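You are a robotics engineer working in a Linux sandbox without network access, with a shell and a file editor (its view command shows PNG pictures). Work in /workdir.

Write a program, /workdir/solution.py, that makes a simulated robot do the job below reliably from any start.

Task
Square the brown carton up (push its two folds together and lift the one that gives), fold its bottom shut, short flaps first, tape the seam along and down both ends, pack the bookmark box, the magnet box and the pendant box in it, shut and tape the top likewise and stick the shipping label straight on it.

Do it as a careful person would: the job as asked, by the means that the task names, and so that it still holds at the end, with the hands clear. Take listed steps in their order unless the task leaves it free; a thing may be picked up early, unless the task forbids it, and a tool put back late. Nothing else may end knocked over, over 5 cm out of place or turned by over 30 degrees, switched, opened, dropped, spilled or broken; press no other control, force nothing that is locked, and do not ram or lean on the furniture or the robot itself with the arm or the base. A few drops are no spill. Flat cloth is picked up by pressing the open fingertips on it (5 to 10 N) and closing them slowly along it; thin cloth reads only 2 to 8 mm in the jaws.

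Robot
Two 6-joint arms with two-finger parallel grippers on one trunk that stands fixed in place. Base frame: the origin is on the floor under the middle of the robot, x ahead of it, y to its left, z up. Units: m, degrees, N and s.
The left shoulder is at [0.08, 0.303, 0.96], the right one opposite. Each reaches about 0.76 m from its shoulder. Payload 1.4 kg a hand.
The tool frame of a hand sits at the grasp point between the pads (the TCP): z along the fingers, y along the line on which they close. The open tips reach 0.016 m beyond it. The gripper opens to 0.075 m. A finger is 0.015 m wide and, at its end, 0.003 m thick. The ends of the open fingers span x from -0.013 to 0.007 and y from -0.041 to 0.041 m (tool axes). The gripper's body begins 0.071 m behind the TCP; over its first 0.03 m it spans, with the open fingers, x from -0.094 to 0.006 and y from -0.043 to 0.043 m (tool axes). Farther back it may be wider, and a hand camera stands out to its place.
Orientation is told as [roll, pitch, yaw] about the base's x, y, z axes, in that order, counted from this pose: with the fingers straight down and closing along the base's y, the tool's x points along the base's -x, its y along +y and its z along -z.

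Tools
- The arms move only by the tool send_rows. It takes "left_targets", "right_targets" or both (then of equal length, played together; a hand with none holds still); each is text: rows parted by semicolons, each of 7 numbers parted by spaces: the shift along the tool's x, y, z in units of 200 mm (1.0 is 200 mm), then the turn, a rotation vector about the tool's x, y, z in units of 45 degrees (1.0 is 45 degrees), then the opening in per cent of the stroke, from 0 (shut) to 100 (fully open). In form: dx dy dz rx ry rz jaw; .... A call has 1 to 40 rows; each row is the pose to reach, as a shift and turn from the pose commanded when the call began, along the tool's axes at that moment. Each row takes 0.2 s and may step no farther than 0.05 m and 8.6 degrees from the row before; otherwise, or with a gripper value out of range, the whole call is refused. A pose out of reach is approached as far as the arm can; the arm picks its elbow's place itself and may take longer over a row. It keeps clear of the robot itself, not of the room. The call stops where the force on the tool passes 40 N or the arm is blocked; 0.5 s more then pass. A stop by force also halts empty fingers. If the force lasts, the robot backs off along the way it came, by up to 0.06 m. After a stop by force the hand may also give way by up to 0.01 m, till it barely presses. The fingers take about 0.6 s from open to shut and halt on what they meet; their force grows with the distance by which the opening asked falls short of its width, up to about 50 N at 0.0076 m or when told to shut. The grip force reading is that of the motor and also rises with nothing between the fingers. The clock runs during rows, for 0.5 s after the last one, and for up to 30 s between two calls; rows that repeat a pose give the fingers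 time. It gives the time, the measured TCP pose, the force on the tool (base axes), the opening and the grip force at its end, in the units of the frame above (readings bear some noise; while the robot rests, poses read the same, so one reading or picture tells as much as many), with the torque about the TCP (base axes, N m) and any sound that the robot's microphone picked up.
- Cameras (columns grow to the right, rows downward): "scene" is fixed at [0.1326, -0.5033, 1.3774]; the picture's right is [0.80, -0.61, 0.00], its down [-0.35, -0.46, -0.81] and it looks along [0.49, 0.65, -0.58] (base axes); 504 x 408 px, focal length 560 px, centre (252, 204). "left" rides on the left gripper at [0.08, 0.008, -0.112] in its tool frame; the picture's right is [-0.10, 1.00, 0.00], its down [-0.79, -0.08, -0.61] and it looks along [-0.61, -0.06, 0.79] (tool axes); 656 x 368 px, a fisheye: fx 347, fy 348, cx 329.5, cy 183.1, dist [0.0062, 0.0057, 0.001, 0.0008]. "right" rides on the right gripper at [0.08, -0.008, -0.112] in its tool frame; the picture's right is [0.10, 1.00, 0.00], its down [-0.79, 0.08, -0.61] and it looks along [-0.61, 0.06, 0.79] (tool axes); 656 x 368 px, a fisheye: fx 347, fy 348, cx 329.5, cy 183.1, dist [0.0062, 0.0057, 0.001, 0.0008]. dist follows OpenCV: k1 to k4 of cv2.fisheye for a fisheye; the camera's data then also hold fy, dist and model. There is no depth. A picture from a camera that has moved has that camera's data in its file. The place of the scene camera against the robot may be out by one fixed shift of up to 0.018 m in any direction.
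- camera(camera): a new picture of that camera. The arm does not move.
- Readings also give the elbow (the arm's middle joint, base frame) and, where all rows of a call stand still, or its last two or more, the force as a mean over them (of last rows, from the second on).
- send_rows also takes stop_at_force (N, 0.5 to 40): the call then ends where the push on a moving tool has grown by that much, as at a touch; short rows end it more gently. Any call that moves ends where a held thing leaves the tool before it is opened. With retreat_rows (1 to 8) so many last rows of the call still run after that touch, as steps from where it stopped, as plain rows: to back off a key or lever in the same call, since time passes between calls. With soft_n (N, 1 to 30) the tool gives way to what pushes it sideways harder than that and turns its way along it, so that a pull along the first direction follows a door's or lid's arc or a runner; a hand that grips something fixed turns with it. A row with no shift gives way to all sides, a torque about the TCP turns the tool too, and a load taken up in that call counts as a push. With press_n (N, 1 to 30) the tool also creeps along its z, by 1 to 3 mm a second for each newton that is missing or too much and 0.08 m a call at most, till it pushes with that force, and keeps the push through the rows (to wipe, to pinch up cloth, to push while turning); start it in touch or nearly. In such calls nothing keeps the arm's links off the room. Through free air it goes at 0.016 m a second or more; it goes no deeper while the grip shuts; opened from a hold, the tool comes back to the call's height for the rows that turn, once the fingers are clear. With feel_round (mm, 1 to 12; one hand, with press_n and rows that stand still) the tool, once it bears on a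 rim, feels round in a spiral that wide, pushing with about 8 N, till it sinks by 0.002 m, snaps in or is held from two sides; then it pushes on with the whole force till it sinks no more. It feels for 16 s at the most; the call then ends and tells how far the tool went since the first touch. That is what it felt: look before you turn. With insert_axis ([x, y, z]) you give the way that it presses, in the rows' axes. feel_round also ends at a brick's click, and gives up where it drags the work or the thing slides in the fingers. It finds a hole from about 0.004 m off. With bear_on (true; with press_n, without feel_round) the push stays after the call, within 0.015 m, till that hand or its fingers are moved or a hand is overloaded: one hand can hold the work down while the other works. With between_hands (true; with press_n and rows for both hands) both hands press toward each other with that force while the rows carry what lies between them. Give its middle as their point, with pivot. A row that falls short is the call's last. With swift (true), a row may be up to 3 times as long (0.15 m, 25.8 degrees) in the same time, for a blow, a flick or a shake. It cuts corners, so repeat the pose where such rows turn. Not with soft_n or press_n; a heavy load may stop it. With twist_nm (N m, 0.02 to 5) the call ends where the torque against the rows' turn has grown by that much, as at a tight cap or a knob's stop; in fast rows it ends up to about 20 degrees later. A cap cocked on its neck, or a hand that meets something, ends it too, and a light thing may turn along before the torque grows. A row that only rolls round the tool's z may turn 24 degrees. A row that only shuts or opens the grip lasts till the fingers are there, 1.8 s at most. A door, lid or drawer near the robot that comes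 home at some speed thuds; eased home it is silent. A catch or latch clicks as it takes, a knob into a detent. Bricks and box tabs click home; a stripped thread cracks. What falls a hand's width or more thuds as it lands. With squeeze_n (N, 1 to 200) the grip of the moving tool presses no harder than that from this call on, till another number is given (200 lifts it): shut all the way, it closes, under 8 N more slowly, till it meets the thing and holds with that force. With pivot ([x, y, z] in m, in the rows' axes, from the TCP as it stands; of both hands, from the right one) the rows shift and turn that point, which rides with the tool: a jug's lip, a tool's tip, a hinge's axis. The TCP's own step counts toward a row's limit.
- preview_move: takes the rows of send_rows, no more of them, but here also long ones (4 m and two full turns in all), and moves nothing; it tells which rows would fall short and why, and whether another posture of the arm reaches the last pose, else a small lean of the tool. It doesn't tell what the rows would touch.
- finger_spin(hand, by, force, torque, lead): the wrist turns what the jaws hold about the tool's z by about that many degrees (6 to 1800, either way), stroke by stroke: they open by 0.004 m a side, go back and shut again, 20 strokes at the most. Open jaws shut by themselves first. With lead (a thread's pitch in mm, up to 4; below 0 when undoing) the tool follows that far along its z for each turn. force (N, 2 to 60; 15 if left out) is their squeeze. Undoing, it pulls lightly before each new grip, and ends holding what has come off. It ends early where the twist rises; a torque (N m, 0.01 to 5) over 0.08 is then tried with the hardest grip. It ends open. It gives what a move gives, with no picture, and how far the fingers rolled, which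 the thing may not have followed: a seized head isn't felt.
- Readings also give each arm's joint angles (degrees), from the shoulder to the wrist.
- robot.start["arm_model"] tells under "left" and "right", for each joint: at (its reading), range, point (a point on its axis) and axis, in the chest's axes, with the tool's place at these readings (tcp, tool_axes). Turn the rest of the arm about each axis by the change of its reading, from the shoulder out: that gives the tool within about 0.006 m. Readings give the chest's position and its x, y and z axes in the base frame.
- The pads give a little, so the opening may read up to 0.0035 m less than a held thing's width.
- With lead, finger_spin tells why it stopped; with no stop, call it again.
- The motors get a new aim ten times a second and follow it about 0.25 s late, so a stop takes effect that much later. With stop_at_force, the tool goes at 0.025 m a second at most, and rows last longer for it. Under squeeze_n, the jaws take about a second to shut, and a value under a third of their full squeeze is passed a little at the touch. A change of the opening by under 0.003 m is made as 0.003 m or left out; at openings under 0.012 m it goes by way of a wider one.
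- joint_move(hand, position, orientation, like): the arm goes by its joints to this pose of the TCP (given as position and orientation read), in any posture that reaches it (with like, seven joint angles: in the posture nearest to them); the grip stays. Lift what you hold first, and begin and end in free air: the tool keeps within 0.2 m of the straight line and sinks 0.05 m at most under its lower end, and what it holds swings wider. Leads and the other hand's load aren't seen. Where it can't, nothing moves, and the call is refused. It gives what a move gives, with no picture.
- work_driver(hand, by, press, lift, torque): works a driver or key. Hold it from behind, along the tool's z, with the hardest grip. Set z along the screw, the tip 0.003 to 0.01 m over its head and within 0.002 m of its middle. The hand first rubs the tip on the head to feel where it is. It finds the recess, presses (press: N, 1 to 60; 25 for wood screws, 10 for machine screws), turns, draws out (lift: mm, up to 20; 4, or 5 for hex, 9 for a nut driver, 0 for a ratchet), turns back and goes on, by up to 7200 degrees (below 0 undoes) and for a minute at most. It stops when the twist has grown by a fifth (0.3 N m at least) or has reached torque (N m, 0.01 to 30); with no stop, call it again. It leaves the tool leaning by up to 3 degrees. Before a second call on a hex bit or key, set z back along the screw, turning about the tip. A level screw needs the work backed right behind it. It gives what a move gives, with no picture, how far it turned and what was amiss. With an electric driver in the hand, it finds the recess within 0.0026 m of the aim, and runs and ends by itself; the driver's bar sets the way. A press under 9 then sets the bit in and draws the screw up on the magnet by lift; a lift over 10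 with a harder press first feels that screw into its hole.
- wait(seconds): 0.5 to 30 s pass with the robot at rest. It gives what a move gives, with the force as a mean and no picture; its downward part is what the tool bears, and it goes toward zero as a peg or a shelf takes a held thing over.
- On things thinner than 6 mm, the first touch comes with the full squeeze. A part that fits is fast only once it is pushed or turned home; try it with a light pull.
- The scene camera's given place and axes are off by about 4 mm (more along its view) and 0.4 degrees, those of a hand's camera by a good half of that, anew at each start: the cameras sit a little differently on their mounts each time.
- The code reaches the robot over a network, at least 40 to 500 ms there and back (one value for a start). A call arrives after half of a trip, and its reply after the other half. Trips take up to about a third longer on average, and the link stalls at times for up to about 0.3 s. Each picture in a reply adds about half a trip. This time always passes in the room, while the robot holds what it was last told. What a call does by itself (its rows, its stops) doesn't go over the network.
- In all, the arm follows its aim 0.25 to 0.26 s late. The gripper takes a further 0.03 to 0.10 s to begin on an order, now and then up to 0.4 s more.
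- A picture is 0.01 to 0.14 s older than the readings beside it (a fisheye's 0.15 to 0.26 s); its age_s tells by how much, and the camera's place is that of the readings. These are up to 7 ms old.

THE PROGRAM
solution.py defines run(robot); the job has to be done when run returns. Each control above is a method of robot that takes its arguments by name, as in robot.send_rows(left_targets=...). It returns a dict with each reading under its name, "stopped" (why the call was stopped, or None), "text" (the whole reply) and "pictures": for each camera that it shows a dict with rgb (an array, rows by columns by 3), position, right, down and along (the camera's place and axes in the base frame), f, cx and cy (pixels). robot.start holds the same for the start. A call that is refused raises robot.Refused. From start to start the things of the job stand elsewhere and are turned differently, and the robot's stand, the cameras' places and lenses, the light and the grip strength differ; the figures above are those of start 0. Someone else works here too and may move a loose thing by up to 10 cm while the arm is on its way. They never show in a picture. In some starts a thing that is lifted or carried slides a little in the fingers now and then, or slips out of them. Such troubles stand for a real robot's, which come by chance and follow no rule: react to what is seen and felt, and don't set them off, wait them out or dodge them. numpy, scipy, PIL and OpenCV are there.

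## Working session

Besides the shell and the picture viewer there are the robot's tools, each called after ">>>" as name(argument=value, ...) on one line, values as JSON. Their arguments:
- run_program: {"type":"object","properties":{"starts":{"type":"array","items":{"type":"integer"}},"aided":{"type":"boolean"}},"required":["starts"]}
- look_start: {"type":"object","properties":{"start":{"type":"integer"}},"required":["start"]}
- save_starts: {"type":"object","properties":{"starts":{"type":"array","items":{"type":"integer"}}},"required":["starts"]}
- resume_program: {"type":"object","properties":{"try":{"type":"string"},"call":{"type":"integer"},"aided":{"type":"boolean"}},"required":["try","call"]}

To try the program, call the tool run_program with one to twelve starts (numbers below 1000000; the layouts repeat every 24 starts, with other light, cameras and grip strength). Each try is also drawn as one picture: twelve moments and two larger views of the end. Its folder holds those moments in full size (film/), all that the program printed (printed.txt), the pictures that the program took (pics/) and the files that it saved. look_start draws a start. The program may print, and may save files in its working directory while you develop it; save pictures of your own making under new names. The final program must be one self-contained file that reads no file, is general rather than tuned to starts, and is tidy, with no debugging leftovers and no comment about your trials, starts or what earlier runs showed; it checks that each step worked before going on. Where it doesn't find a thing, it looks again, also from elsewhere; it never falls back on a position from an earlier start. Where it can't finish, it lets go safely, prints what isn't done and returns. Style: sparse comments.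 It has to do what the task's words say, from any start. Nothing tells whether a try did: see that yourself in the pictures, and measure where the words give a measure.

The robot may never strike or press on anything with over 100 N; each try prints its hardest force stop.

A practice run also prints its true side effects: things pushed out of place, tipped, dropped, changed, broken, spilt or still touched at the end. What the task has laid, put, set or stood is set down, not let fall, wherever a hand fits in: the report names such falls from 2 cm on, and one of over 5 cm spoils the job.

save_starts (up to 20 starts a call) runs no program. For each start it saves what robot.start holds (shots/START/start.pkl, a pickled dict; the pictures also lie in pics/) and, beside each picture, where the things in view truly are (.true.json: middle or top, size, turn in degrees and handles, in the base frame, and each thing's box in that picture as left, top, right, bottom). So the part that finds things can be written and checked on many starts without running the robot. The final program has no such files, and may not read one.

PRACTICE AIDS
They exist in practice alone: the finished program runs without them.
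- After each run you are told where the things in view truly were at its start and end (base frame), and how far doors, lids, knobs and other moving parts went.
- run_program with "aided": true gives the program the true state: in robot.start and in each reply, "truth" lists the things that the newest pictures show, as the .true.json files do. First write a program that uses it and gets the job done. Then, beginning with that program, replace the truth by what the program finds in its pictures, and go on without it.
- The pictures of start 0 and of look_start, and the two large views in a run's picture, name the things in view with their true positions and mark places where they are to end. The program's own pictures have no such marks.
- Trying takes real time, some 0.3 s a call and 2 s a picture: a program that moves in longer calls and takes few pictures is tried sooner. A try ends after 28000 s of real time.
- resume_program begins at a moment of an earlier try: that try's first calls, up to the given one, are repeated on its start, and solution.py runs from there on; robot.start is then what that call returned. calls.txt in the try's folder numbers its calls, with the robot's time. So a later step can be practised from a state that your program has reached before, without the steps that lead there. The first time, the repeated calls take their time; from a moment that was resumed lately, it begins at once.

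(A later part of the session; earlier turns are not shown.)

```bash
cd /workdir && cat src/f_fit.py src/g_things.py
```

```text
# ---------------------------------------------------------------- fitting shapes to pictures

GRID = 0.004


def level_map(views, fields, z, low, high):
    """Mean of the fields over the views on the level z, and how many views see each cell."""
    xs, ys = np.arange(low[0], high[0], GRID), np.arange(low[1], high[1], GRID)
    cells = np.stack([*np.meshgrid(xs, ys), np.full((len(ys), len(xs)), z)], -1)
    total, seen = np.zeros((2,) + cells.shape[:2], np.float32)
    for view, field in zip(views, fields):
        uv = view.project(cells)
        free = sample(view.hidden, uv, 1.0) < 0.01
        total += free * sample(field, uv)
        seen += free
    return total / np.maximum(seen, 1), seen, cells


def search(views, colour, z, stencil, size, yaws, near=None, spread=0.0):
    """The flat pose at which stencil(x, y) (1 in, -1 out, else 0) best matches a colour, and its score."""
    if near is None:
        low, high = vec(-0.05, -0.95), vec(0.95, 0.7)
    else:
        low, high = near[:2] - spread - size, near[:2] + spread + size
    image, seen, cells = level_map(views, [v.field(colour, 5) for v in views], z, low, high)
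    image = ((image - 0.4) * (seen > 0)).astype(np.float32)
    allowed = 1.0 if near is None else np.abs(cells[..., :2] - near[:2]).max(-1) <= spread
    x, y = np.meshgrid(*[np.arange(-round(size / GRID), round(size / GRID) + 1) * GRID] * 2)
    best = (0.0, None)
    for yaw in yaws:
        kernel = stencil(x * cos(yaw) + y * sin(yaw), y * cos(yaw) - x * sin(yaw)).astype(np.float32)
        kernel /= np.where(kernel > 0, kernel[kernel > 0].sum(), -kernel[kernel < 0].sum())
        score = cv2.filter2D(image, -1, kernel, borderType=cv2.BORDER_CONSTANT) * allowed
        cell = np.unravel_index(score.argmax(), score.shape)
        if score[cell] > best[0]:
            best = (float(score[cell]), flat_pose(*cells[cell][:2], yaw))
    return best[1], best[0]


def rectangle(x, y, half, rim=0.016):
    beyond = np.maximum(np.abs(x) - half[0], np.abs(y) - half[1])
    return (beyond < 0) * 1.0 - ((beyond > 0.004) & (beyond < 0.004 + rim))


def coverage(view, field, shrink):
    """A function that tells how well the hull of some points covers the field and nothing else."""
    weight = cv2.resize((field - 0.45) * (1 - view.hidden), None, fx=1 / shrink, fy=1 / shrink, interpolation=cv2.INTER_AREA)

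    def score(points):
        mask, uv = np.zeros(weight.shape, np.uint8), np.clip(view.project(points), -500, 1200)
        cv2.fillConvexPoly(mask, cv2.convexHull((((uv + 0.5) / shrink - 0.5) * 16).astype(np.int32)), 1, shift=4)
        return float(weight[mask > 0].sum())

    return score


def climb(score, x, moves):
    """The best score near x and where it is, by ever smaller moves."""
    best = score(x)
    for size in (4, 2, 1, 0.5):
        for _ in range(30):
            value, trial = highest((score(x + s * d), x + s * d) for s in (-size, size) for d in moves)
            if value <= best:
                break
            best, x = value, trial
    return best, x


def strand(a, b, *normals, step=0.006):
    """Rows (point, tangent, normal, second normal) along an edge, short of its ends."""
    a, b = np.asarray(a, float), np.asarray(b, float)
    n = max(3, int(norm(b - a) / step))
    return np.hstack([chain(a, b, n + 2)[1:-1], np.tile(np.r_[unit(b - a), normals[0], normals[-1]], (n, 1))])


def cuboid(low, high, step=0.006):
    rows, axes = [], np.eye(3)
    for k in range(3):
        i, j = (k + 1) % 3, (k + 2) % 3
        for si in (-1, 1):
            for sj in (-1, 1):
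                a, b = np.array(low, float), np.array(high, float)
                a[i] = b[i] = high[i] if si > 0 else low[i]
                a[j] = b[j] = high[j] if sj > 0 else low[j]
                rows.append(strand(a, b, si * axes[i], sj * axes[j], step=step))
    return np.vstack(rows)


def circle(centre, radius):
    out = np.array([(cos(a), sin(a), 0) for a in range(0, 360, 8)])
    return np.hstack([centre + radius * out, np.cross(EZ, out), out, out])


def trace(view, field, edges, T, reach, eye=None, groove=False):
    """Seek the outline's edges along their normals. Returns points, their pixels and normals, and the number tried."""
    eye = view.T if eye is None else eye
    toward = apply(np.linalg.inv(T), eye[:3, 3]) - edges[:, :3]
    facing = (toward * edges[:, 6:9]).sum(1) * (toward * edges[:, 9:]).sum(1)
    edges = edges[(facing < 0) | (edges[:, 6:9] == edges[:, 9:]).all(1)]
    if not len(edges):
        return np.zeros((0, 3)), np.zeros((0, 2)), np.zeros((0, 2)), 0
    uv, along, out = (view.project(apply(T, edges[:, :3] + 0.001 * d), eye)
                      for d in (0, edges[:, 3:6], edges[:, 6:9] + edges[:, 9:]))
    normal = (along - uv)[:, ::-1] * (1, -1)
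    normal *= np.sign((normal * (out - uv)).sum(1, keepdims=True)) / (np.linalg.norm(normal, axis=1, keepdims=True) + 1e-9)
    steps = np.arange(-reach, reach + 0.01, 0.25)
    spots = uv[:, None] + steps[None, :, None] * normal[:, None]
    value = {d: sample(field, spots + d * normal[:, None]) for d in (-3, -1, 0, 1, 3)}
    if groove:
        fall = np.minimum(value[-3], value[3]) - value[0]
    else:
        fall = value[-1] - value[1] + 0.25 * (value[-3] - value[3])
    free = sum(sample(view.hidden, spots + d * normal[:, None], 1.0) for d in (-3, 3)) < 0.01
    fall = fall * free
    at = (fall * (1 - 0.25 * np.abs(steps) / max(reach, 12))).argmax(1)
    rows = np.arange(len(at))
    good = (fall[rows, at] > 0.25) & (at > 0) & (at < len(steps) - 1)
    return edges[good, :3], spots[rows, at][good], normal[good], int(free[:, len(steps) // 2].sum())


def misfit(view, marks, T, eye=None):
    return ((view.project(apply(T, marks[0]), eye) - marks[1]) * marks[2]).sum(1)


def slid(T, x):
    """A pose on the table after a shift (mm) and a turn (degrees)."""
    return T @ flat_pose(x[0] * 0.001, x[1] * 0.001, x[2], 0)


def refine(views, fields, edges, T, reaches=(14, 8, 4, 3)):
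    """Slide and turn a pose on the table till its outline fits. Also gives the share of the outline that does."""
    x, errors, tried = np.zeros(3), np.zeros(0), 0
    for reach in reaches:
        marks = [trace(v, f, edges, slid(T, x), reach) for v, f in zip(views, fields)]
        fit = least_squares(lambda x: np.concatenate([misfit(v, m, slid(T, x)) for v, m in zip(views, marks)] + [x / 25]),
                            x, loss="cauchy", f_scale=max(1.0, reach / 4), max_nfev=25)
        x, errors, tried = fit.x, fit.fun[:-3], sum(m[3] for m in marks)
    return slid(T, x), float((np.abs(errors) < 2).sum() / max(tried, 25))
# ---------------------------------------------------------------- the things and how they are found

BOXES = {"bookmark": ("purple", vec(0.15, 0.045, 0.022)), "magnet": ("teal", vec(0.1, 0.052, 0.03)),
         "pendant": ("yellow", vec(0.054, 0.054, 0.034))}
LABEL_HALF, FEEDER_TOP = vec(0.057, 0.038), 0.075
HALF_L, HALF_W = 0.1135, 0.0785
FOLD_A, FOLD_B, FLAP_END = -0.11, 0.26, 0.126


def flat_edges():
    low, high = 0.0068, 0.0122
    rims = [strand((FOLD_B, -0.048, high), (FOLD_B, 0.048, high), EX), strand((FOLD_A, -0.048, low), (FOLD_A, 0.048, low), -EX)]
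    slots = []
    for s in (-1, 1):
        rims += [strand((FOLD_A, s * 0.1238, low), (0.04, s * 0.1238, high), s * EY),
                 strand((0.042, s * FLAP_END, high), (FOLD_B, s * FLAP_END, high), s * EY),
                 strand((0.258, s * 0.052, high), (0.258, s * 0.124, high), EX),
                 strand((-0.106, s * 0.052, low), (-0.106, s * 0.124, low), -EX)]
        slots.append(strand((0.04, s * 0.052, high), (0.04, s * 0.124, high), EX))
    return np.vstack(rims), np.vstack(slots)


FLAT_RIMS, FLAT_SLOTS = flat_edges()


def around(T, spread, step):
    return heading(T[:3, 0]) + np.arange(-spread, spread + 1, step)


def sharpest(views, point, count=3):
    """The views that see a point and its surroundings from nearest and steepest."""
    ring = point + np.array([(0, 0, 0)] + [(0.05 * cos(a), 0.05 * sin(a), 0) for a in range(0, 360, 45)])

    def merit(view):
        ray = view.T[:3, 3] - point
        return (1 - sample(view.hidden, view.project(ring), 1.0).mean()) ** 3 * ray[2] / norm(ray) ** 2

    return sorted(views, key=merit, reverse=True)[:count]


def pixels(view, T, length):
    return int(np.clip(view.f[0] * length / norm(view.T[:3, 3] - T[:3, 3]), 3, 31))


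def spot_flat(views, near=None, spread=0.0):
    middle = (FOLD_A + FOLD_B) / 2
    yaws = np.arange(-165, -15, 3) if near is None else around(near, 12, 2)
    T, score = search(views, "brown", TABLE + 0.01, lambda x, y: rectangle(x, y, (FOLD_B - middle, FLAP_END), 0.03),
                      0.26, yaws, None if near is None else apply(near, (middle, 0, 0)), spread)
    return T @ pose((-middle, 0, 0)) if score > 0.25 else None


def find_flat(views):
    T = spot_flat(views)
    if T is not None:
        T, share = refine(views, [v.field("warm") for v in views], FLAT_RIMS, T)
        return T if share > 0.45 else None


def box_field(view, colour, T):
    """A box's pixels: those of about its colour, and its print, which is brighter than the table round it."""
    ring = view.project(apply(T, [(r * cos(a), r * sin(a), 0) for r in (0.07, 0.1) for a in range(0, 360, 10)]))
    grey = (sample(view.saturation, ring) < 0.15) & (sample(view.hidden, ring, 1.0) < 0.01)
    table = np.median(sample(view.light, ring)[grey] if grey.any() else view.light)
    vivid = (np.abs(wrap(view.hue - HUES[colour][0])) < 40) * (view.saturation / HUES[colour][2] - 0.25) / 0.6
    return filled(np.clip(np.maximum(vivid, (view.light - table - 0.15) / 0.3), 0, 1), pixels(view, T, 0.01))


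def find_box(views, name, near=None, spread=0.14):
    colour, size = BOXES[name]
    T, score = search(views, colour, TABLE + size[2] * 0.8, lambda x, y: rectangle(x, y, size / 2), size[0] / 2 + 0.04,
                      np.arange(0, 90 if size[0] == size[1] else 180, 6), near, spread)
    if score < 0.2:
        return None
    views = sharpest(views, T[:3, 3])
    corners = size * np.array([(x, y, z) for x in (-0.5, 0, 0.5) for y in (-0.5, 0.5) for z in (0, 1)])
    starts = [vec(0, 0, yaw) for yaw in ((0, -30, 30) if size[0] == size[1] else (0,))]
    for some in (views, views[:1])[:len(views)]:
        fields = [box_field(v, colour, T) for v in some]
        covers = [coverage(v, f, 2) for v, f in zip(some, fields)]
        x = highest(climb(lambda x: sum(c(apply(slid(T, x), corners)) for c in covers), x, np.diag([3, 3, 2])) for x in starts)[1]
        found, share = refine(some, fields, cuboid(size * (-0.5, -0.5, 0), size * (0.5, 0.5, 1), 0.004), slid(T, x), (6, 4, 3))
        print(f"      box {name} {len(some)} {score:.2f} {x} {share:.2f}")  # DEBUG
        if share > 0.45:
            return found
    return None


INSIDE = np.array([(x, y, 0.035) for x in np.linspace(-0.1, 0.1, 21) for y in np.linspace(-0.065, 0.065, 14)])


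def box_area(view, name, C):
    """How much of a box's colour shows inside the carton, as a share of the box's top."""
    colour, size = BOXES[name]
    area = sample(view.field(colour, 9), view.project(apply(C, INSIDE))).sum() * 1e-4
    print(f"      inside {name} {area / (size[0] * size[1]):.2f}")  # DEBUG
    return area / (size[0] * size[1])


HUB = vec(0.037, 0.0075, 0.055)
GUN_EDGES = np.vstack([circle(HUB, 0.038), cuboid((-0.152, -0.0285, 0.013), (-0.03, -0.0075, 0.045))])
GUN_EDGES = GUN_EDGES[GUN_EDGES[:, 0] != -0.03]


def find_gun(views, near=None, spread=0.14):
    def stencil(x, y):
        hub, handle = np.hypot(x - HUB[0], y - HUB[1]), rectangle(x + 0.09, y + 0.018, (0.06, 0.011))
        return np.where(hub < 0.062, (hub < 0.036) * 0.6 - (hub > 0.043), handle)

    T, score = search(views, "red", TABLE + 0.048, stencil, 0.18, np.arange(-180, 180, 5), near, spread)
    if score < 0.25:
        return None
    views = sharpest(views, T[:3, 3])
    T, share = refine(views, [v.field("red", 3) for v in views], GUN_EDGES, T)
    return T if share > 0.4 else None


def find_label(views, near=None, spread=0.14):
    """The label's pose on the table below it; x runs from its free end into the feeder."""
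    def stencil(x, y):
        shape = rectangle(x, y, LABEL_HALF, 0.014)
        return shape * ((shape > 0) | (x > -0.025))

    T, score = search(views, "white", TABLE + FEEDER_TOP, stencil, 0.095, np.arange(-100, 101, 5), near, spread)
    if score < 0.4:
        return None
    (a, b), z = LABEL_HALF, FEEDER_TOP
    edges = np.vstack([strand((-0.03, s * b, z), (a, s * b, z), s * EY, step=0.004) for s in (-1, 1)]
                      + [strand((a, -b, z), (a, b, z), EX, step=0.004)])
    views = sharpest(views, T[:3, 3] + EZ * z)
    T, share = refine(views, [v.field("white", pixels(v, T, 0.012)) for v in views], edges, T, (10, 6, 3))
    return T if share > 0.5 else None


def white_at(view, point, size=0.02):
    """True if label paper shows round this point, else None."""
    around_it = point + np.stack([*np.meshgrid(*[np.linspace(-size, size, 11)] * 2), np.zeros((11, 11))], -1)
    return sample(view.field("white", 13), view.project(around_it)).mean() > 0.5 or None


def find_table_edge(views, flat):
    """A pose on the table's front edge with x pointing onto the table."""
    centre = apply(flat, (0.075, 0, 0))
    image, seen, cells = level_map(views, [v.field("floor") for v in views], TABLE, centre - 0.45, centre + 0.45)
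    points, floor = cells[seen > 0] - centre, image[seen > 0] > 0.4
    best = (0, None)
    for yaw in np.arange(-70, 71, 2.0):
        rows = np.round(points @ vec(cos(yaw), sin(yaw), 0) / GRID).astype(int) + 200
        count = np.bincount(rows, floor, 400)
        step = np.convolve(count, [-1] * 4 + [1] * 4, "same")
        if step.max() > best[0]:
            best = (step.max(), flat_pose(*centre[:2], yaw) @ pose(((step.argmax() - 200.5) * GRID, 0, 0)))
    return best[1] if best[0] > 60 else None


class Form:
    """A state of the opened carton: its outline, its tube's axis and where its walls lie on that."""

    def __init__(self, half_width, height, axis, walls, gable=0.0, limp=False):
        self.height, self.across, self.limp = height, 3 - axis, limp
        self.half = vec(HALF_L, half_width, (height + gable) / 2)
        edges = cuboid((-HALF_L, -half_width, 0), (HALF_L, half_width, height))
        on_walls = (edges[:, axis] > walls[0]) & (edges[:, axis] < walls[1])
        self.edges = edges[(edges[:, 3 + axis] == 0) & (edges[:, 2] < height - gable + 0.001) | on_walls]
        ridges = [(x, y, height + gable) for x in (-0.11, 0, 0.11) for y in (-0.016, 0.016)]
        self.hull = np.vstack([edges[::4, :3], ridges])

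    def placed(self, T, x):
        """The frame after a shift (mm), a turn and a shear (degrees), and a lift (mm)."""
        shear = np.eye(4)
        shear[0, self.across], shear[self.across, self.across] = sin(x[3] * self.limp), cos(x[3] * self.limp)
        return slid(T, x) @ pose((0, 0, x[4] * 0.001)) @ shear


TUBE = Form(FLAP_END, 2 * HALF_W, 1, (-0.05, 0.05), limp=True)
TALL = Form(HALF_W, 2 * FLAP_END, 2, (0.076, 0.177), limp=True)
UPTURNED, LYING = Form(HALF_W, 0.179, 2, (0.076, 0.177)), Form(0.0895, 2 * HALF_W, 1, (-0.013, 0.09))
OPEN, SHUT = Form(HALF_W, 0.179, 2, (0, 0.103)), Form(HALF_W, 0.106, 2, (0, 0.106))
AJAR = {UPTURNED: Form(HALF_W, 0.179, 2, (0.076, 0.17), 0.046), SHUT: Form(HALF_W, 0.106, 2, (0, 0.097), 0.046)}


TAILS = {UPTURNED: ((0, 0.169), (0, 0.141), EY), LYING: ((0.08, HALF_W), (0.052, HALF_W), EZ),
         OPEN: ((0, 0.01), (0, 0.038), EY), SHUT: ((0, 0.096), (0, 0.068), EY)}


def tail_line(form, hand):
    """Where the tape's tail lies on the hand's end wall: its two ends and the way across it."""
    a, b, across = TAILS[form]
    return (MIRROR[hand] * HALF_L, *a), (MIRROR[hand] * HALF_L, *b), across


def seam_line(deck):
    return (-0.1, 0, deck), (0.1, 0, deck), EY


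def find_carton(view, form, near):
    """The opened carton's pose, its shear in degrees and the share of its outline that fits."""
    field = view.field("brown", 5)
    cover = coverage(view, field, 4)
    moves = np.vstack([np.diag([8, 8, 3, 3, 0])[:4], (-4, 0, 0, 3, 0)])

    def overlap(x):
        return cover(apply(form.placed(near, x), form.hull)) - 0.5 * abs(x[3]) if abs(x[3]) <= 88 else -1e9

    def settle_on_edges(first):
        x = first
        for reach in (14, 8, 4, 3):
            marks, scale = trace(view, field, form.edges, form.placed(near, x), reach), max(1.0, reach / 4)
            x = least_squares(lambda x: np.r_[scale * np.arctan(misfit(view, marks, form.placed(near, x)) / scale),
                                              (x - first) / (10, 10, 4, 3, 1.2)], x, max_nfev=25).x
        return (np.abs(misfit(view, marks, form.placed(near, x))) < 2.5).sum() / max(marks[3], 50), x

    starts = [np.zeros(5)] + [vec(a, 0, 0, shear, 0) for a in (-80, 0) for shear in (35, 70) if form is TUBE]
    share, x = settle_on_edges(highest(climb(overlap, x, moves) for x in starts)[1])
    print(f"      fit {view.name} {x.round(1)} {share:.2f}")  # DEBUG
    return slid(near, x), x[3], share


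def tape_share(view, C, a, b, across):
    """The share of a line on the carton that shows tape, which is more strongly coloured than the card beside it."""
    uv = view.project(apply(C, chain(a, b, 15)[:, None] + np.outer((-0.042, -0.008, 0.008, 0.042), across)))
    strength, seen = sample(view.saturation, uv), sample(view.hidden, uv, 1.0).max(1) < 0.01
    card = max(0.25, np.median(strength[seen][:, ::3].max(1))) if seen.any() else 1.0
    shows = strength[:, 1:3].max(1) > 1.25 * card
    print(f"      tape {view.name} {(shows & seen).sum()}/{seen.sum()}", strength[seen].mean(0) if seen.any() else "")  # DEBUG
    return (shows & seen).sum() / max(seen.sum(), 5)
```

```bash
cd /workdir && cat go.sh sl.sh dev.py dry.py ed.py t50.py; cp -r src src_ctx11
```

```text
#!/bin/bash
# go.sh [rundir tag [upto]]
cd /workdir
if [ -z "$1" ]; then A=""; else R=$(basename $(ls -d runs/$1_* | head -1)); [ -n "$4" ] && R=$1_start$4; A=",('$R','$2'),${3:-99}"; python3 -c "
import sys; sys.path.insert(0,'/workdir')
from dev import *
print('$R call',pickle.load(open('/workdir/runs/$R/state_$2.pkl','rb'))[0])"; fi
cat > solution.py <<E
import sys; sys.path.insert(0,'/workdir')
from dev import *
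def run(robot):
    devrun(robot$A)
E
#!/bin/bash
# sl.sh RUN START [from-step] : compact log
cd /workdir; sed -n "/^-- ${3:-0} /,\$p" runs/$1_start$2/log.txt | grep -v "${X:-@@@}\|goal [1-7]\|'heard': 'rip\|'heard': 'snap\|      lW\|\[#.*([0-9]\|cpu \|calib\|/dev.py\|in attempt\|Traceback\|felt\|span" | sed 's/np.float64//g; s/  */ /g; s/ | [bmp] -\?[0-9].*gun/ gun/' | cut -c1-${W:-170} | tail -${T:-200}
# development loader: everything in src/ in one namespace, plus logging against the truth
import glob, pickle, json, os, sys, time, atexit, traceback
os.environ['OMP_NUM_THREADS']=os.environ['OPENBLAS_NUM_THREADS']='1'
for _f in sorted(glob.glob('/workdir/src/*.py')):
    exec(compile(open(_f).read(), _f, 'exec'))
cv2.setNumThreads(1)
np.set_printoptions(precision=3, suppress=True, linewidth=170)
KNOWN={}
FORMS=[None,TUBE,TALL,UPTURNED,OPEN,SHUT,AJAR[UPTURNED],AJAR[SHUT],LYING]
def truth(reply):
    t = reply.get('truth') or []
    if isinstance(t, dict): t = t['things']
    d = {x['name'].replace('brown carton ', ''): x for x in t}
    KNOWN.update(d); return d
def start_truth(n):
    T = {}
    for s in (n % 24, n % 24 + 24):
        for c in ('scene', 'left', 'right'):
            f = f'/workdir/shots/{s}/pics/000_{c}.true.json'
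            if os.path.exists(f):
                for t in json.load(open(f))['things']: T[t['name'].replace('brown carton ', '')] = t
    return T
def angles(d=None):
    d=KNOWN if d is None else d
    return ' '.join(f"{''.join(w[0] if w!='back' else 'k' for w in k.split()[:-1])}{'W' if k.endswith('wall') else ''}={v['now']:.0f}" for k, v in sorted(d.items()) if k=='left wall' or 'flap' in k and abs(v['now'])>2)
def kframe(d=None):
    d=KNOWN if d is None else d
    l,r=vec(*d['left wall']['centre']),vec(*d['right wall']['centre'])
    u=unit(r-l); v=-unit(d['left wall']['axis']); v=unit(v-u*(u@v))
    return pose((l+r)/2,np.c_[u,v,np.cross(u,v)])
def err(T,t,per=360,dy=0):
    if T is None: return 'NONE'
    if t is None: return '(%.0f %.0f %.0f)'%(T[0,3]*1000,T[1,3]*1000,heading(T[:3,0]))
    return '%.0f %.0f %.1f'%(*(T[:2,3]-t['centre'][:2])*1000,wrap(heading(T[:3,0])-t['yaw']-dy,per))
def keep(v,name):
    pickle.dump(v.__dict__,open(name+'.pkl','wb')); cv2.imwrite(name+'.png',v.rgb[...,::-1])
def load(f):
    v=View.__new__(View); v.__dict__=pickle.load(open(f,'rb')); return v
def ortho(v,T,xr,yr,res=0.0005,grid=0.02):
    xs=np.arange(xr[0],xr[1],res);ys=np.arange(yr[1],yr[0],-res)
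    P=np.stack([*np.meshgrid(xs,ys),np.zeros((len(ys),len(xs)))],-1)
    uv=v.project(apply(T,P)).astype(np.float32)
    return cv2.remap(v.rgb[...,::-1],uv[...,0],uv[...,1],cv2.INTER_CUBIC).copy()
class Counted:
    # counts calls, keeps the truth and the replies' texts
    def __init__(self,robot,n0=0):
        self._r=robot; self.n=n0; self.start=robot.start; self.Refused=robot.Refused; self.txt=open('texts.txt','w'); truth(robot.start)
    def __getattr__(self,name):
        def call(**kw):
            self.n+=1
            r=getattr(self._r,name)(**kw); truth(r)
            odd={k:v for k,v in r.items() if not k.startswith(('left_','right_','chest')) and 'joints allow' not in k and k not in('t','stopped','text','pictures','truth','arm_model','stops so far') and v!='rip'}
            if r.get('stopped'): odd['stopped']=r['stopped']
            if name!='camera': self.txt.write(f'#{self.n} {name} '+r['text']+'\n'); self.txt.flush()
            if odd and name!='camera': print(f'   !#{self.n}',str(odd)[:200])
            return r
        return call
def st(rig, tag='', hands=HANDS):
    s = f"[#{rig.robot.n} {rig.last['t']:.0f}s] {tag}"
    for h in hands:
        s += f" | {h[0]} p={rig.at[h][:3,3]} e={((rig.at[h][:3, 3] - rig.cmd[h][:3, 3]) * 1000).round(0)} F={rig.force(h)} o={rig.opening(h)*1000:.1f}"
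    print(s)
def save(job,tag):
    r=job.rig.robot; job.rig.robot=None; job.rig.__dict__.pop('seen',None)
    pickle.dump((r.n,{k:(FORMS.index(v) if k=='form' else v) for k,v in job.__dict__.items() if k!='rig'},job.rig.__dict__,dict(KNOWN)),open(f'state_{tag}.pkl','wb')); job.rig.robot=r
    print(f'== {tag} done at call {r.n}, {job.rig.last["t"]:.0f} s')
def begin(robot,cls,resume=None):
    sys.stdout=open('log.txt','w',buffering=1)
    if not resume: return cls(Counted(robot))
    n,a,b,known=pickle.load(open(f'/workdir/runs/{resume[0]}/state_{resume[1]}.pkl','rb'))
    job=cls.__new__(cls); job.__dict__.update(a); job.rig=Rig.__new__(Rig); job.rig.__dict__.update(b); job.rig.robot=Counted(robot,n); KNOWN.update(known)
    if isinstance(job.form,int): job.form=FORMS[job.form]
    return job
def report(job):
    s='   '
    K=KNOWN
    if job.carton is not None and job.form is None: s+='flat '+err(job.carton,K.get('brown carton'))
    elif job.carton is not None:
        try:
            T=kframe(); d=apply(inv(job.carton),T[:3,3])*1000
            s+='carton true-in-frame %s yaw %.1f z-axis %s'%(d.round(0),wrap(heading(T[:3,0])-heading(job.carton[:3,0]),180),T[:3,2].round(2))
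        except Exception as e: s+=repr(e)
    s+=' '+angles()+' | '+' '.join(k[0]+' '+err(T,K.get(k+' box'),90)+' |' for k,T in job.boxes.items())+' gun '+err(job.gun,K.get('red tape gun'))
    print(s)
def devrun(robot,resume=None,upto=99,before=None):
    job=begin(robot,Job,resume); job.report=None; del job.report
    first=0 if not resume else int(resume[1])+1
    try:
        if before: before(job)
        for i,(name,step) in enumerate(job.steps()):
            if first<=i<=upto:
                t=time.process_time(); print('--',i,name,time.strftime('%H:%M:%S'))
                job.attempt(step); job.rig.look('scene'); report(job); print('   cpu %.0f'%(time.process_time()-t)); save(job,str(i))
    except Exception:
        print('\n'.join(l for l in traceback.format_exc().splitlines() if l.startswith('  File') or not l.startswith(' '))[-700:]); st(job.rig,'END'); job.rig.look('scene'); report(job)
    return job
def picview(png,cast=None):
    d=json.load(open(png[:-4]+'.json')); d['rgb']=cv2.imread(png)[...,::-1]
    return View(d,cast)
def runviews(run,rig):
    # (name, view) for every picture of a run, posed as the rig would
    import re
    R=sorted(glob.glob('/workdir/runs/'+run+'*'))[-1]; reads=[]
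    for blk in re.split(r'(?m)^#',open(R+'/texts.txt').read())[1:]:
        g=lambda k:eval(re.search(k+r': (.*)',blk)[1])
        reads.append({h:(pose(g(h+'_position'),from_rpy(g(h+'_orientation'))),g(h+'_opening')) for h in HANDS})
    for f in sorted(glob.glob(R+'/pics/*.png'),key=lambda f:int(os.path.basename(f).split('_')[0])):
        cam=f[:-4].split('_')[-1]
        if cam=='scene': continue
        d=json.load(open(f[:-4]+'.json')); d['rgb']=cv2.imread(f)[...,::-1]
        r=min(reads,key=lambda r:norm(apply(r[cam][0],(0.08,-0.008*MIRROR[cam],-0.112))-d['position']))
        for h in HANDS: rig.read[h]=r[h][0]; rig.at[h]=rig.corrected(h,r[h][0]); rig.last[h+'_opening']=r[h][1]
        yield os.path.basename(f)[:-4],rig.look(cam,d)
def loadjob(run,tag):
    n,a,b,known=pickle.load(open(sorted(glob.glob('/workdir/runs/'+run+'*'))[-1]+f'/state_{tag}.pkl','rb'))
    job=Job.__new__(Job); job.__dict__.update(a); job.rig=Rig.__new__(Rig); job.rig.__dict__.update(b); KNOWN.update(known)
    if isinstance(job.form,int): job.form=FORMS[job.form]
    return job
def overlay(v,P,name):
    im=v.rgb[...,::-1].copy(); im[v.hidden>0.5]//=2
    for u in v.project(P): cv2.circle(im,(int(round(u[0]*16)),int(round(u[1]*16))),12,(0,255,0),-1,shift=4)
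    cv2.imwrite(name,im)
def surveyed(run,start):
    # calibrate offline on the survey pictures of a run
    class R: pass
    r=R(); r.start=pickle.load(open(f'/workdir/shots/{start%24}/start.pkl','rb')); rig=Rig(r)
    named=list(runviews(f'{run}_start{start}',rig))[:26]; views=[v for _,v in named]
    T,ok=adjust(rig,views[:22],spot_flat(views[:3]))
    for v in views: rig.repose(v)
    return rig,named,T
# kinematic dry run of the whole job without vision: finds Python errors and planning failures
from dev import *
import dev, io, contextlib
from multiprocessing import Pool
L=pickle.load(open('layouts.pkl','rb'))
class Bot:
    def __init__(s,n):
        s.start=pickle.load(open(f'shots/{n}/start.pkl','rb')); s.n=0; s.t=0; s.width=0; s.hold=set()
        s.T={h:rest_pose(h) for h in HANDS}; s.o=dict.fromkeys(HANDS,0.0); s.start=dict(s.start,**s.reply())
    def reply(s):
        r={'stopped':None,'text':'','t':s.t,'heard':'rip'}
        for h in HANDS: r.update({h+'_position':s.T[h][:3,3],h+'_orientation':to_rpy(s.T[h][:3,:3]),h+'_opening':s.o[h],h+'_force':[0,0,0]})
        return r
    def wait(s,seconds): s.t+=seconds; s.n+=1; return s.reply()
    def send_rows(s,**k):
        s.n+=1; rows=0
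        for h in HANDS:
            if h+'_targets' in k:
                R=k[h+'_targets'].split(';'); rows=len(R); x=np.array(R[-1].split(),float); assert rows<=40
                s.T[h]=s.T[h]@pose(x[:3]*0.2,expm(np.radians(x[3:6]*45))); want=x[6]*0.00075
                if want>0: s.o[h]=want; s.hold.discard(h)
                elif rows==7 and len(set(r.strip() for r in R))==1 and 'squeeze_n' in k: s.o[h]=s.width; s.hold.add(h)
                elif h not in s.hold: s.o[h]=0
        s.t+=rows*0.2+0.9; return s.reply()
class V:
    def __init__(s,T,name): s.T=T; s.name=name
class Dry(Job):
    def __init__(s,n):
        Job.__init__(s,Bot(n)); l=L[n]; s.rig.look=lambda c,d=None:V(s.rig.at.get(c,np.eye(4))@pose(CAMERA),c)
        s.boxes=dict(l['boxes']); s.label=l['label']; s.carton=l['carton']; s.edge=l['edge']
        s.gun=l['gun'] if l['gun'] is not None else flat_pose(s.edge[0,3]+0.24,min(-0.4,apply(s.carton,(0.26,0,0))[1]-0.12),0); s.widen()
    def survey(s): pass
    def seek(s,finder,name,hand,target,views=(),**w):
        if not views and not s.view_from(hand,target,**w): print('NOVIEW',name,hand)
        if name=='carton': return (V(None,hand),s.carton,0.0)
        if name.endswith(' box'): s.rig.robot.width=BOXES[name[:-4]][1][1]; return s.boxes[name[:-4]]
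        s.rig.robot.width={'tape gun':0.0218,'label':0.0003}.get(name,0)
        return {'tape gun':s.gun,'label':s.label,'flat carton':s.carton}.get(name,True)
    def feel_table(s,poses): return both(lambda h:(0,0))
    def recognise(s):
        s.carton=s.station; s.view_carton('right',None); s.view_carton('left',None); s.set_carton(s.station,LYING if s.form is UPTURNED else OPEN)
    def tape_lies(s,*a): return True
    def lies_inside(s,name): s.view_from("right", apply(s.carton,(0,0,0.05)), (0.3, 0.36), (72, 90), show=apply(s.carton, INSIDE)); return True
    def meet_wall(s,a,h,l): s.roll((a,h,l,5,0 if a>0 else 180)); return a
    def roll(s,*k): Job.roll(s,*k); s.k=k[-1]; return True
    def roller(s): return vec(s.k[0],0,s.k[1]) if hasattr(s,'k') else np.zeros(3)
dev.report=lambda j:None; dev.find_flat=lambda v:None
def one(n):
    buf=io.StringIO(); t=time.time(); res='ok'
    with contextlib.redirect_stdout(buf):
        j=Dry(n)
        try:
            for name,step in j.steps(): print('STEP',name); j.attempt(step)
            res+=' pitch %s D %s'%(list(j.pitch.values()),err(j.bending,None))
        except Failed as e: res=f'FAILED in {name}: {e} '+' '.join(f.name for f in traceback.extract_tb(e.__traceback__)[2:])
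        except Exception: res=' '.join(f'{f.name}:{f.lineno}' for f in traceback.extract_tb(sys.exc_info()[2])[2:])+' '+repr(sys.exc_info()[1])
    odd=[];step=''
    for l in buf.getvalue().splitlines():
        if l.startswith('STEP'): step=l[5:14]
        elif 'OUT OF' in l or 'NOVIEW' in l or 'trouble' in l: odd.append(step+':'+l)
    return f'{n:2d} cpu {time.time()-t:.0f} sim {j.rig.robot.t:.0f} calls {j.rig.robot.n} {res}'+(f'\n     {len(odd)} odd: {odd[0]} .. {odd[-1]}' if odd else '')
if __name__=='__main__':
  with Pool(2) as p:
    for s in p.imap(one,[int(a) for a in sys.argv[1:]] or range(24)): print(s,flush=True)
def sub(f,a,b):
    s=open('/workdir/src/'+f).read(); assert s.count(a)==1,(f,a,s.count(a)); open('/workdir/src/'+f,'w').write(s.replace(a,b))
def cut(f,a,b,new):
    s=open('/workdir/src/'+f).read(); i=s.index(a); j=s.index(b,i) if b else len(s); open('/workdir/src/'+f,'w').write(s[:i]+new+s[j:])
from dev import *
import io,contextlib
for run in ('064_start36','064_start30','064_start25'):
    job=loadjob(run,'9')
    for name,v in runviews(run,job.rig):
        if name in {'064_start36':('359_right','392_right','425_right'),'064_start30':('362_right','395_right','415_right'),'064_start25':('369_right','402_right','425_right')}[run]:
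            with contextlib.redirect_stdout(io.StringIO()): a=[round(float(box_area(v,n,job.carton)),2) for n in BOXES]
            print(run,name,a)
job=loadjob('064_start32','1'); C=job.carton
for name,v in runviews('064_start32',job.rig):
    if 130<int(name.split('_')[0])<275: print(name,end=' '); find_carton(v,TUBE,C)
```

```bash
cd /workdir && cat src/c_cam.py src/h_calib.py; ls runs 2>/dev/null | tail -5; ls | head -80
```

```text
# ---------------------------------------------------------------- cameras

HUES = {"brown": (-60, 17, 0.3), "floor": (-29, 11, 0.4), "red": (-5, 14, 0.65), "tape": (-58, 12, 0.75),
        "yellow": (-78, 11, 0.9), "purple": (52, 22, 0.45), "teal": (180, 25, 0.45)}


def sample(image, uv, outside=0.0):
    uv = np.asarray(uv, np.float32)
    flat = uv.reshape(len(uv), -1, 2)
    return cv2.remap(image, flat, None, cv2.INTER_LINEAR, borderValue=outside).reshape(uv.shape[:-1])


def filled(image, size):
    kernel = cv2.getStructuringElement(cv2.MORPH_ELLIPSE, (size | 1,) * 2)
    return cv2.morphologyEx(image.astype(np.float32), cv2.MORPH_CLOSE, kernel)


class View:
    """One picture with its lens and its camera's pose (x right, y down, z along)."""

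    def __init__(self, data, cast=None):
        self.rgb = np.ascontiguousarray(data["rgb"], dtype=np.uint8)
        U, _, V = np.linalg.svd(np.column_stack([data["right"], data["down"], data["along"]]))
        self.T = pose(data["position"], U @ V)
        self.f = vec(data["f"], data.get("fy", data["f"]))
        self.c = vec(data["cx"], data["cy"])
        self.fisheye = data.get("model") == "fisheye"
        self.dist = np.asarray(data.get("dist", np.zeros(4)), float)
        self.hidden = np.zeros(self.rgb.shape[:2], np.float32)
        self.balance(cast)

    def balance(self, cast):
        """Hue, saturation and brightness, counted from the picture's greys."""
        self.smooth = cv2.GaussianBlur(self.rgb.astype(np.float32), (0, 0), 0.8)
        logs = np.log(self.smooth + 8)
        tint, light = logs[..., ::2] - logs[..., 1:2], logs.mean(-1)
        some = tint[::4, ::4].reshape(-1, 2)
        self.cast = np.median(some, 0) if cast is None else cast
        for radius in (0.15, 0.1, 0.1):
            near = np.linalg.norm(some - self.cast, axis=1) < radius
            if near.sum() > 200:
                self.cast = np.median(some[near], 0)
        tint = tint - self.cast
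        self.hue = np.degrees(np.arctan2(tint[..., 1], tint[..., 0]))
        self.saturation, self.light = np.hypot(tint[..., 0], tint[..., 1]), light

    def field(self, colour, close=0):
        """How much each pixel has of a colour, 0 to 1; close fills print of that many pixels."""
        if colour == "white":
            image = np.clip((self.light - np.percentile(self.light, 99)) / 1.2 + 1, 0, 1) * (self.saturation < 0.25)
        elif colour == "warm":
            image = self.smooth[..., 0] / math.exp(self.cast[0]) - self.smooth[..., 2] / math.exp(self.cast[1])
            image = image / max(20.0, np.percentile(image, 92))
        else:
            hue, width, full = HUES[colour]
            image = np.clip((width - np.abs(wrap(self.hue - hue))) / 6 + 0.5, 0, 1) * np.minimum(self.saturation / full, 1)
        return filled(image, close)

    def hide_balls(self, balls):
        reach = np.linalg.norm(balls[:, :3] - self.T[:3, 3], axis=1)
        ahead = (balls[:, :3] - self.T[:3, 3]) @ self.T[:3, 2] > 0.02
        for uv, r in zip(self.project(balls[ahead, :3]), (self.f[0] * (balls[:, 3] + 0.008) / reach)[ahead]):
            cv2.circle(self.hidden, tuple(int(c) for c in uv), int(min(r * 1.15, 400)), 1.0, -1)

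    def hide_hull(self, points):
        points = np.asarray(points)
        dense = np.vstack([points] + [(points + p) / 2 for p in points])
        hull = cv2.convexHull(np.clip(self.project(dense), -2000, 2000).astype(np.int32))
        cv2.fillConvexPoly(self.hidden, hull, 1.0)
        cv2.polylines(self.hidden, [hull], True, 1.0, 12)

    def bend(self, t):
        k, t2 = self.dist, t * t
        return t * (1 + t2 * (k[0] + t2 * (k[1] + t2 * (k[2] + t2 * k[3]))))

    def project(self, P, T=None):
        T = self.T if T is None else T
        Q = (np.asarray(P, float) - T[:3, 3]) @ T[:3, :3]
        if self.fisheye:
            r = np.maximum(np.hypot(Q[..., 0], Q[..., 1]), 1e-9)
            scale = self.bend(np.minimum(np.arctan2(r, Q[..., 2]), 1.6)) / r
        else:
            scale = 1 / np.maximum(Q[..., 2], 1e-3)
        return Q[..., :2] * scale[..., None] * self.f + self.c
# ---------------------------------------------------------------- calibration on the flat carton

CAMERA = vec(0.08, 0, -0.112)


def looking(eye, target, down, aside=0.0):
    """The tool pose whose camera stands at eye and shows the target at the fingertips, or that far aside."""
    R = aim(np.subtract(target, eye), -np.asarray(down, float)) @ rot(EX, aside) @ rot(EY, 29)
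    return pose(eye - R @ CAMERA, R)


def in_sight(T, points):
    """The share of the points that the camera of a hand at T sees past its shut fingers."""
    x, y, z = ((apply(inv(T), points) - CAMERA) @ rot(EY, -37.7)).T
    aside, rise = np.abs(np.degrees(np.arctan2(y, z))), np.degrees(np.arctan2(x, np.hypot(y, z)))
    return ((aside < 48) & (rise < 26) & (rise > -13) & (aside > 0.75 * (14 - rise))).mean()


def viewpoints(hand, target, distances, elevations, count, aside=0.0):
    dice = np.random.default_rng(1)
    for _ in range(count):
        up, round_, roll = dice.uniform(*elevations), dice.uniform(0, 360), dice.uniform(0, 360)
        ray = vec(cos(up) * cos(round_), cos(up) * sin(round_), sin(up))
        down = rot(ray, roll) @ np.cross(ray, EX + EY * 0.1)
        T = looking(target + ray * dice.uniform(*distances), target, down, dice.uniform(-aside, aside))
        if room(hand, T) > 10:
            yield T


def varied(hand, poses, count, start):
    """Poses that differ most in their joint angles, in a handy order."""
    Q = np.array([solve_arm(hand, T)[0] for T in poses])
    spread = Q / vec(12, 25, 25, 30, 25, 45)
    picks = [int(np.linalg.norm(spread - spread.mean(0), axis=1).argmin())]
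    while len(picks) < min(count, len(poses)):
        picks.append(int(np.linalg.norm(spread[:, None] - spread[picks], axis=-1).min(1).argmax()))
    order, q = [], solve_arm(hand, start)[0]
    while picks:
        picks.sort(key=lambda i: -np.abs(Q[i] - q).max())
        order.append(picks.pop())
        q = Q[order[-1]]
    return [poses[i] for i in order]


def nudge(x):
    return pose(x[:3] * 0.001, expm(np.radians(x[3:])))


def flat_marks(view, flat, reach, eye=None):
    field = view.field("warm")
    found = [trace(view, field, edges, flat, reach, eye, edges is FLAT_SLOTS) for edges in (FLAT_RIMS, FLAT_SLOTS)]
    return [np.vstack([f[i] for f in found]) for i in range(3)]


def match_flat(view, flat, first, reaches):
    """The carton's edges in a picture whose camera is not quite at the pose first."""
    x = np.zeros(6)
    for reach in reaches:
        marks = flat_marks(view, flat, reach, first @ nudge(x))
        fit = least_squares(lambda x: np.r_[misfit(view, marks, flat, first @ nudge(x)), x[:3] / 30, x[3:] / 10],
                            x, loss="cauchy", f_scale=max(0.7, reach / 6), max_nfev=25)
        x = fit.x
    good = np.abs(fit.fun[:-6]) < 1.2
    return [m[good] for m in marks] if good.sum() >= 60 else None


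def adjust(rig, views, flat):
    """Fit the joints' offsets and sag, the cameras' seats and the carton's pose to all pictures."""
    seat = vec(2, 2, 2, 0.25, 0.25, 0.25)
    prior = np.r_[[1, 2, 2, 3, 3, 3, 0, 2, 2, 10, 10, 10] * 2, seat, seat, seat * (6, 6, 6, 2, 2, 2), 50, 50, 10]

    def adopt(x, views):
        x = x * prior
        rig.offset.update(left=x[:12].reshape(2, 6), right=x[12:24].reshape(2, 6))
        rig.mount.update(left=nudge(x[24:30]), right=nudge(x[30:36]), scene=nudge(x[36:42]))
        for view in views:
            rig.repose(view)
        return slid(flat, x[42:])

    def errors(x):
        T = adopt(x, [view for view, _ in pairs])
        return [misfit(view, marks, T) for view, marks in pairs]

    x, T = np.zeros(len(prior)), flat
    for first in (True, False, False):
        pairs = []
        for view in views:
            rough = spot_flat([view], T, 0.07) if first else T
            marks = None if rough is None else match_flat(view, T, T @ inv(rough) @ view.T, (20, 12, 6, 3)[2 - 2 * first:])
            pairs += [] if marks is None else [(view, marks)]
        for loss, scale in (("soft_l1", 1.5), ("cauchy", 0.5))[1 - first:]:
            x = least_squares(lambda x: np.r_[np.concatenate([[]] + errors(x)) * 0.2, x], x, loss=loss, f_scale=scale, max_nfev=12).x
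        fitting = [view.name for (view, _), e in zip(pairs, errors(x)) if np.sqrt(np.mean(e ** 2)) < 2.5]
        print("  calib", [round(float(np.sqrt(np.mean(e ** 2))), 1) for e in errors(x)])  # DEBUG
        T = adopt(x, views)
    rig.recount()
    return T, min(fitting.count(h) for h in HANDS) >= 5
064_start25
064_start30
064_start32
064_start36
064_start37
__pycache__
calib_fit.pkl
crop.py
dev.py
dry.out
dry.py
ed.py
go.sh
jx.py
layouts.pkl
lg.sh
marks.pkl
mont.py
olddev.py
pics
rl.py
runs
sh.sh
shots
sl.sh
solution.py
src
src_ctx10
src_ctx11
src_ctx7
src_ctx9
start0
t1.py
t10.py
t11.py
t12.py
t13.py
t14.py
t15.py
t16.py
t17.py
t18.py
t19.py
t2.py
t20.py
t21.py
t22.py
t23.py
t3.py
t30.py
t31.py
t32.py
t33.py
t34.py
t35.py
t36.py
t37.py
t38.py
t39.py
t4.py
t40.py
t41.py
t42.py
t43.py
t44.py
t45.py
t46.py
t47.py
t48.py
t49.py
t5.py
t50.py
t5b.py
t6.py
t7.py
t8.py
t9.py
tx.py
v
```

```bash
cd /workdir && python3 t50.py 2>&1 | tail -22; X="box \|fit " W=200 T=400 ./sl.sh 064 32 2 | head -70
```

```text
064_start36 359_right [0.55, 0.0, 0.0]
064_start36 392_right [0.45, 0.34, 0.09]
064_start36 425_right [0.49, 0.07, 0.63]
064_start30 362_right [0.55, 0.0, 0.02]
064_start30 395_right [0.37, 0.41, 0.06]
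064_start30 415_right [0.39, 0.11, 0.35]
064_start25 369_right [0.6, 0.0, 0.0]
064_start25 402_right [0.57, 0.37, 0.01]
064_start25 425_right [0.56, 0.08, 0.26]
167_left       fit left [-10.    0.5   0.9  87.8  -1.8] 0.98
170_right       fit right [-17.9  -1.3  -0.5  84.8  -1.6] 0.96
212_left       fit left [-18.3   2.9   0.2  88.3  -1.3] 0.92
215_right       fit right [-26.4   1.3  -1.4  85.   -2.1] 1.00
259_left       fit left [144.3   5.2  12.7 -18.7   0.3] 0.42
262_left       fit left [142.1  91.8  27.1   9.8   0.1] 0.38
267_right       fit right [-66.6  32.6  -8.4  55.7  -2. ] 0.85
270_right       fit right [-57.8  23.6  -8.   22.3   0. ] 0.38
-- 2 squaring the carton up 11:18:33
 !#179 {'stopped in row 7 (left hand)': 'the arm was blocked; the commanded pose is now the measured one', 'stopped': 'stopped in row 7 (left hand): the arm was blocked; the commanded pose is now the 
 !#225 {'stopped in row 4 (left hand)': 'the arm was blocked; the commanded pose is now the measured one', 'stopped': 'stopped in row 4 (left hand): the arm was blocked; the commanded pose is now the 
 !#237 {'heard': 'thud'}
 File "/workdir/src/m_job.py", line 176, in square
dev.Failed: the carton does not square up
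[#578 1232s] END | l p=[0.367 0.282 1.032] e=[-0. 4. -2.] F=[1.2 1. 0.7] o=0.0 | r p=[ 0.414 -0.137 0.93 ] e=[ 1. 0. 12.] F=[-2.2 -0.2 0.2] o=0.0
 flat 68 9 -42.3 lW=22 gun 17 23 2.3
```

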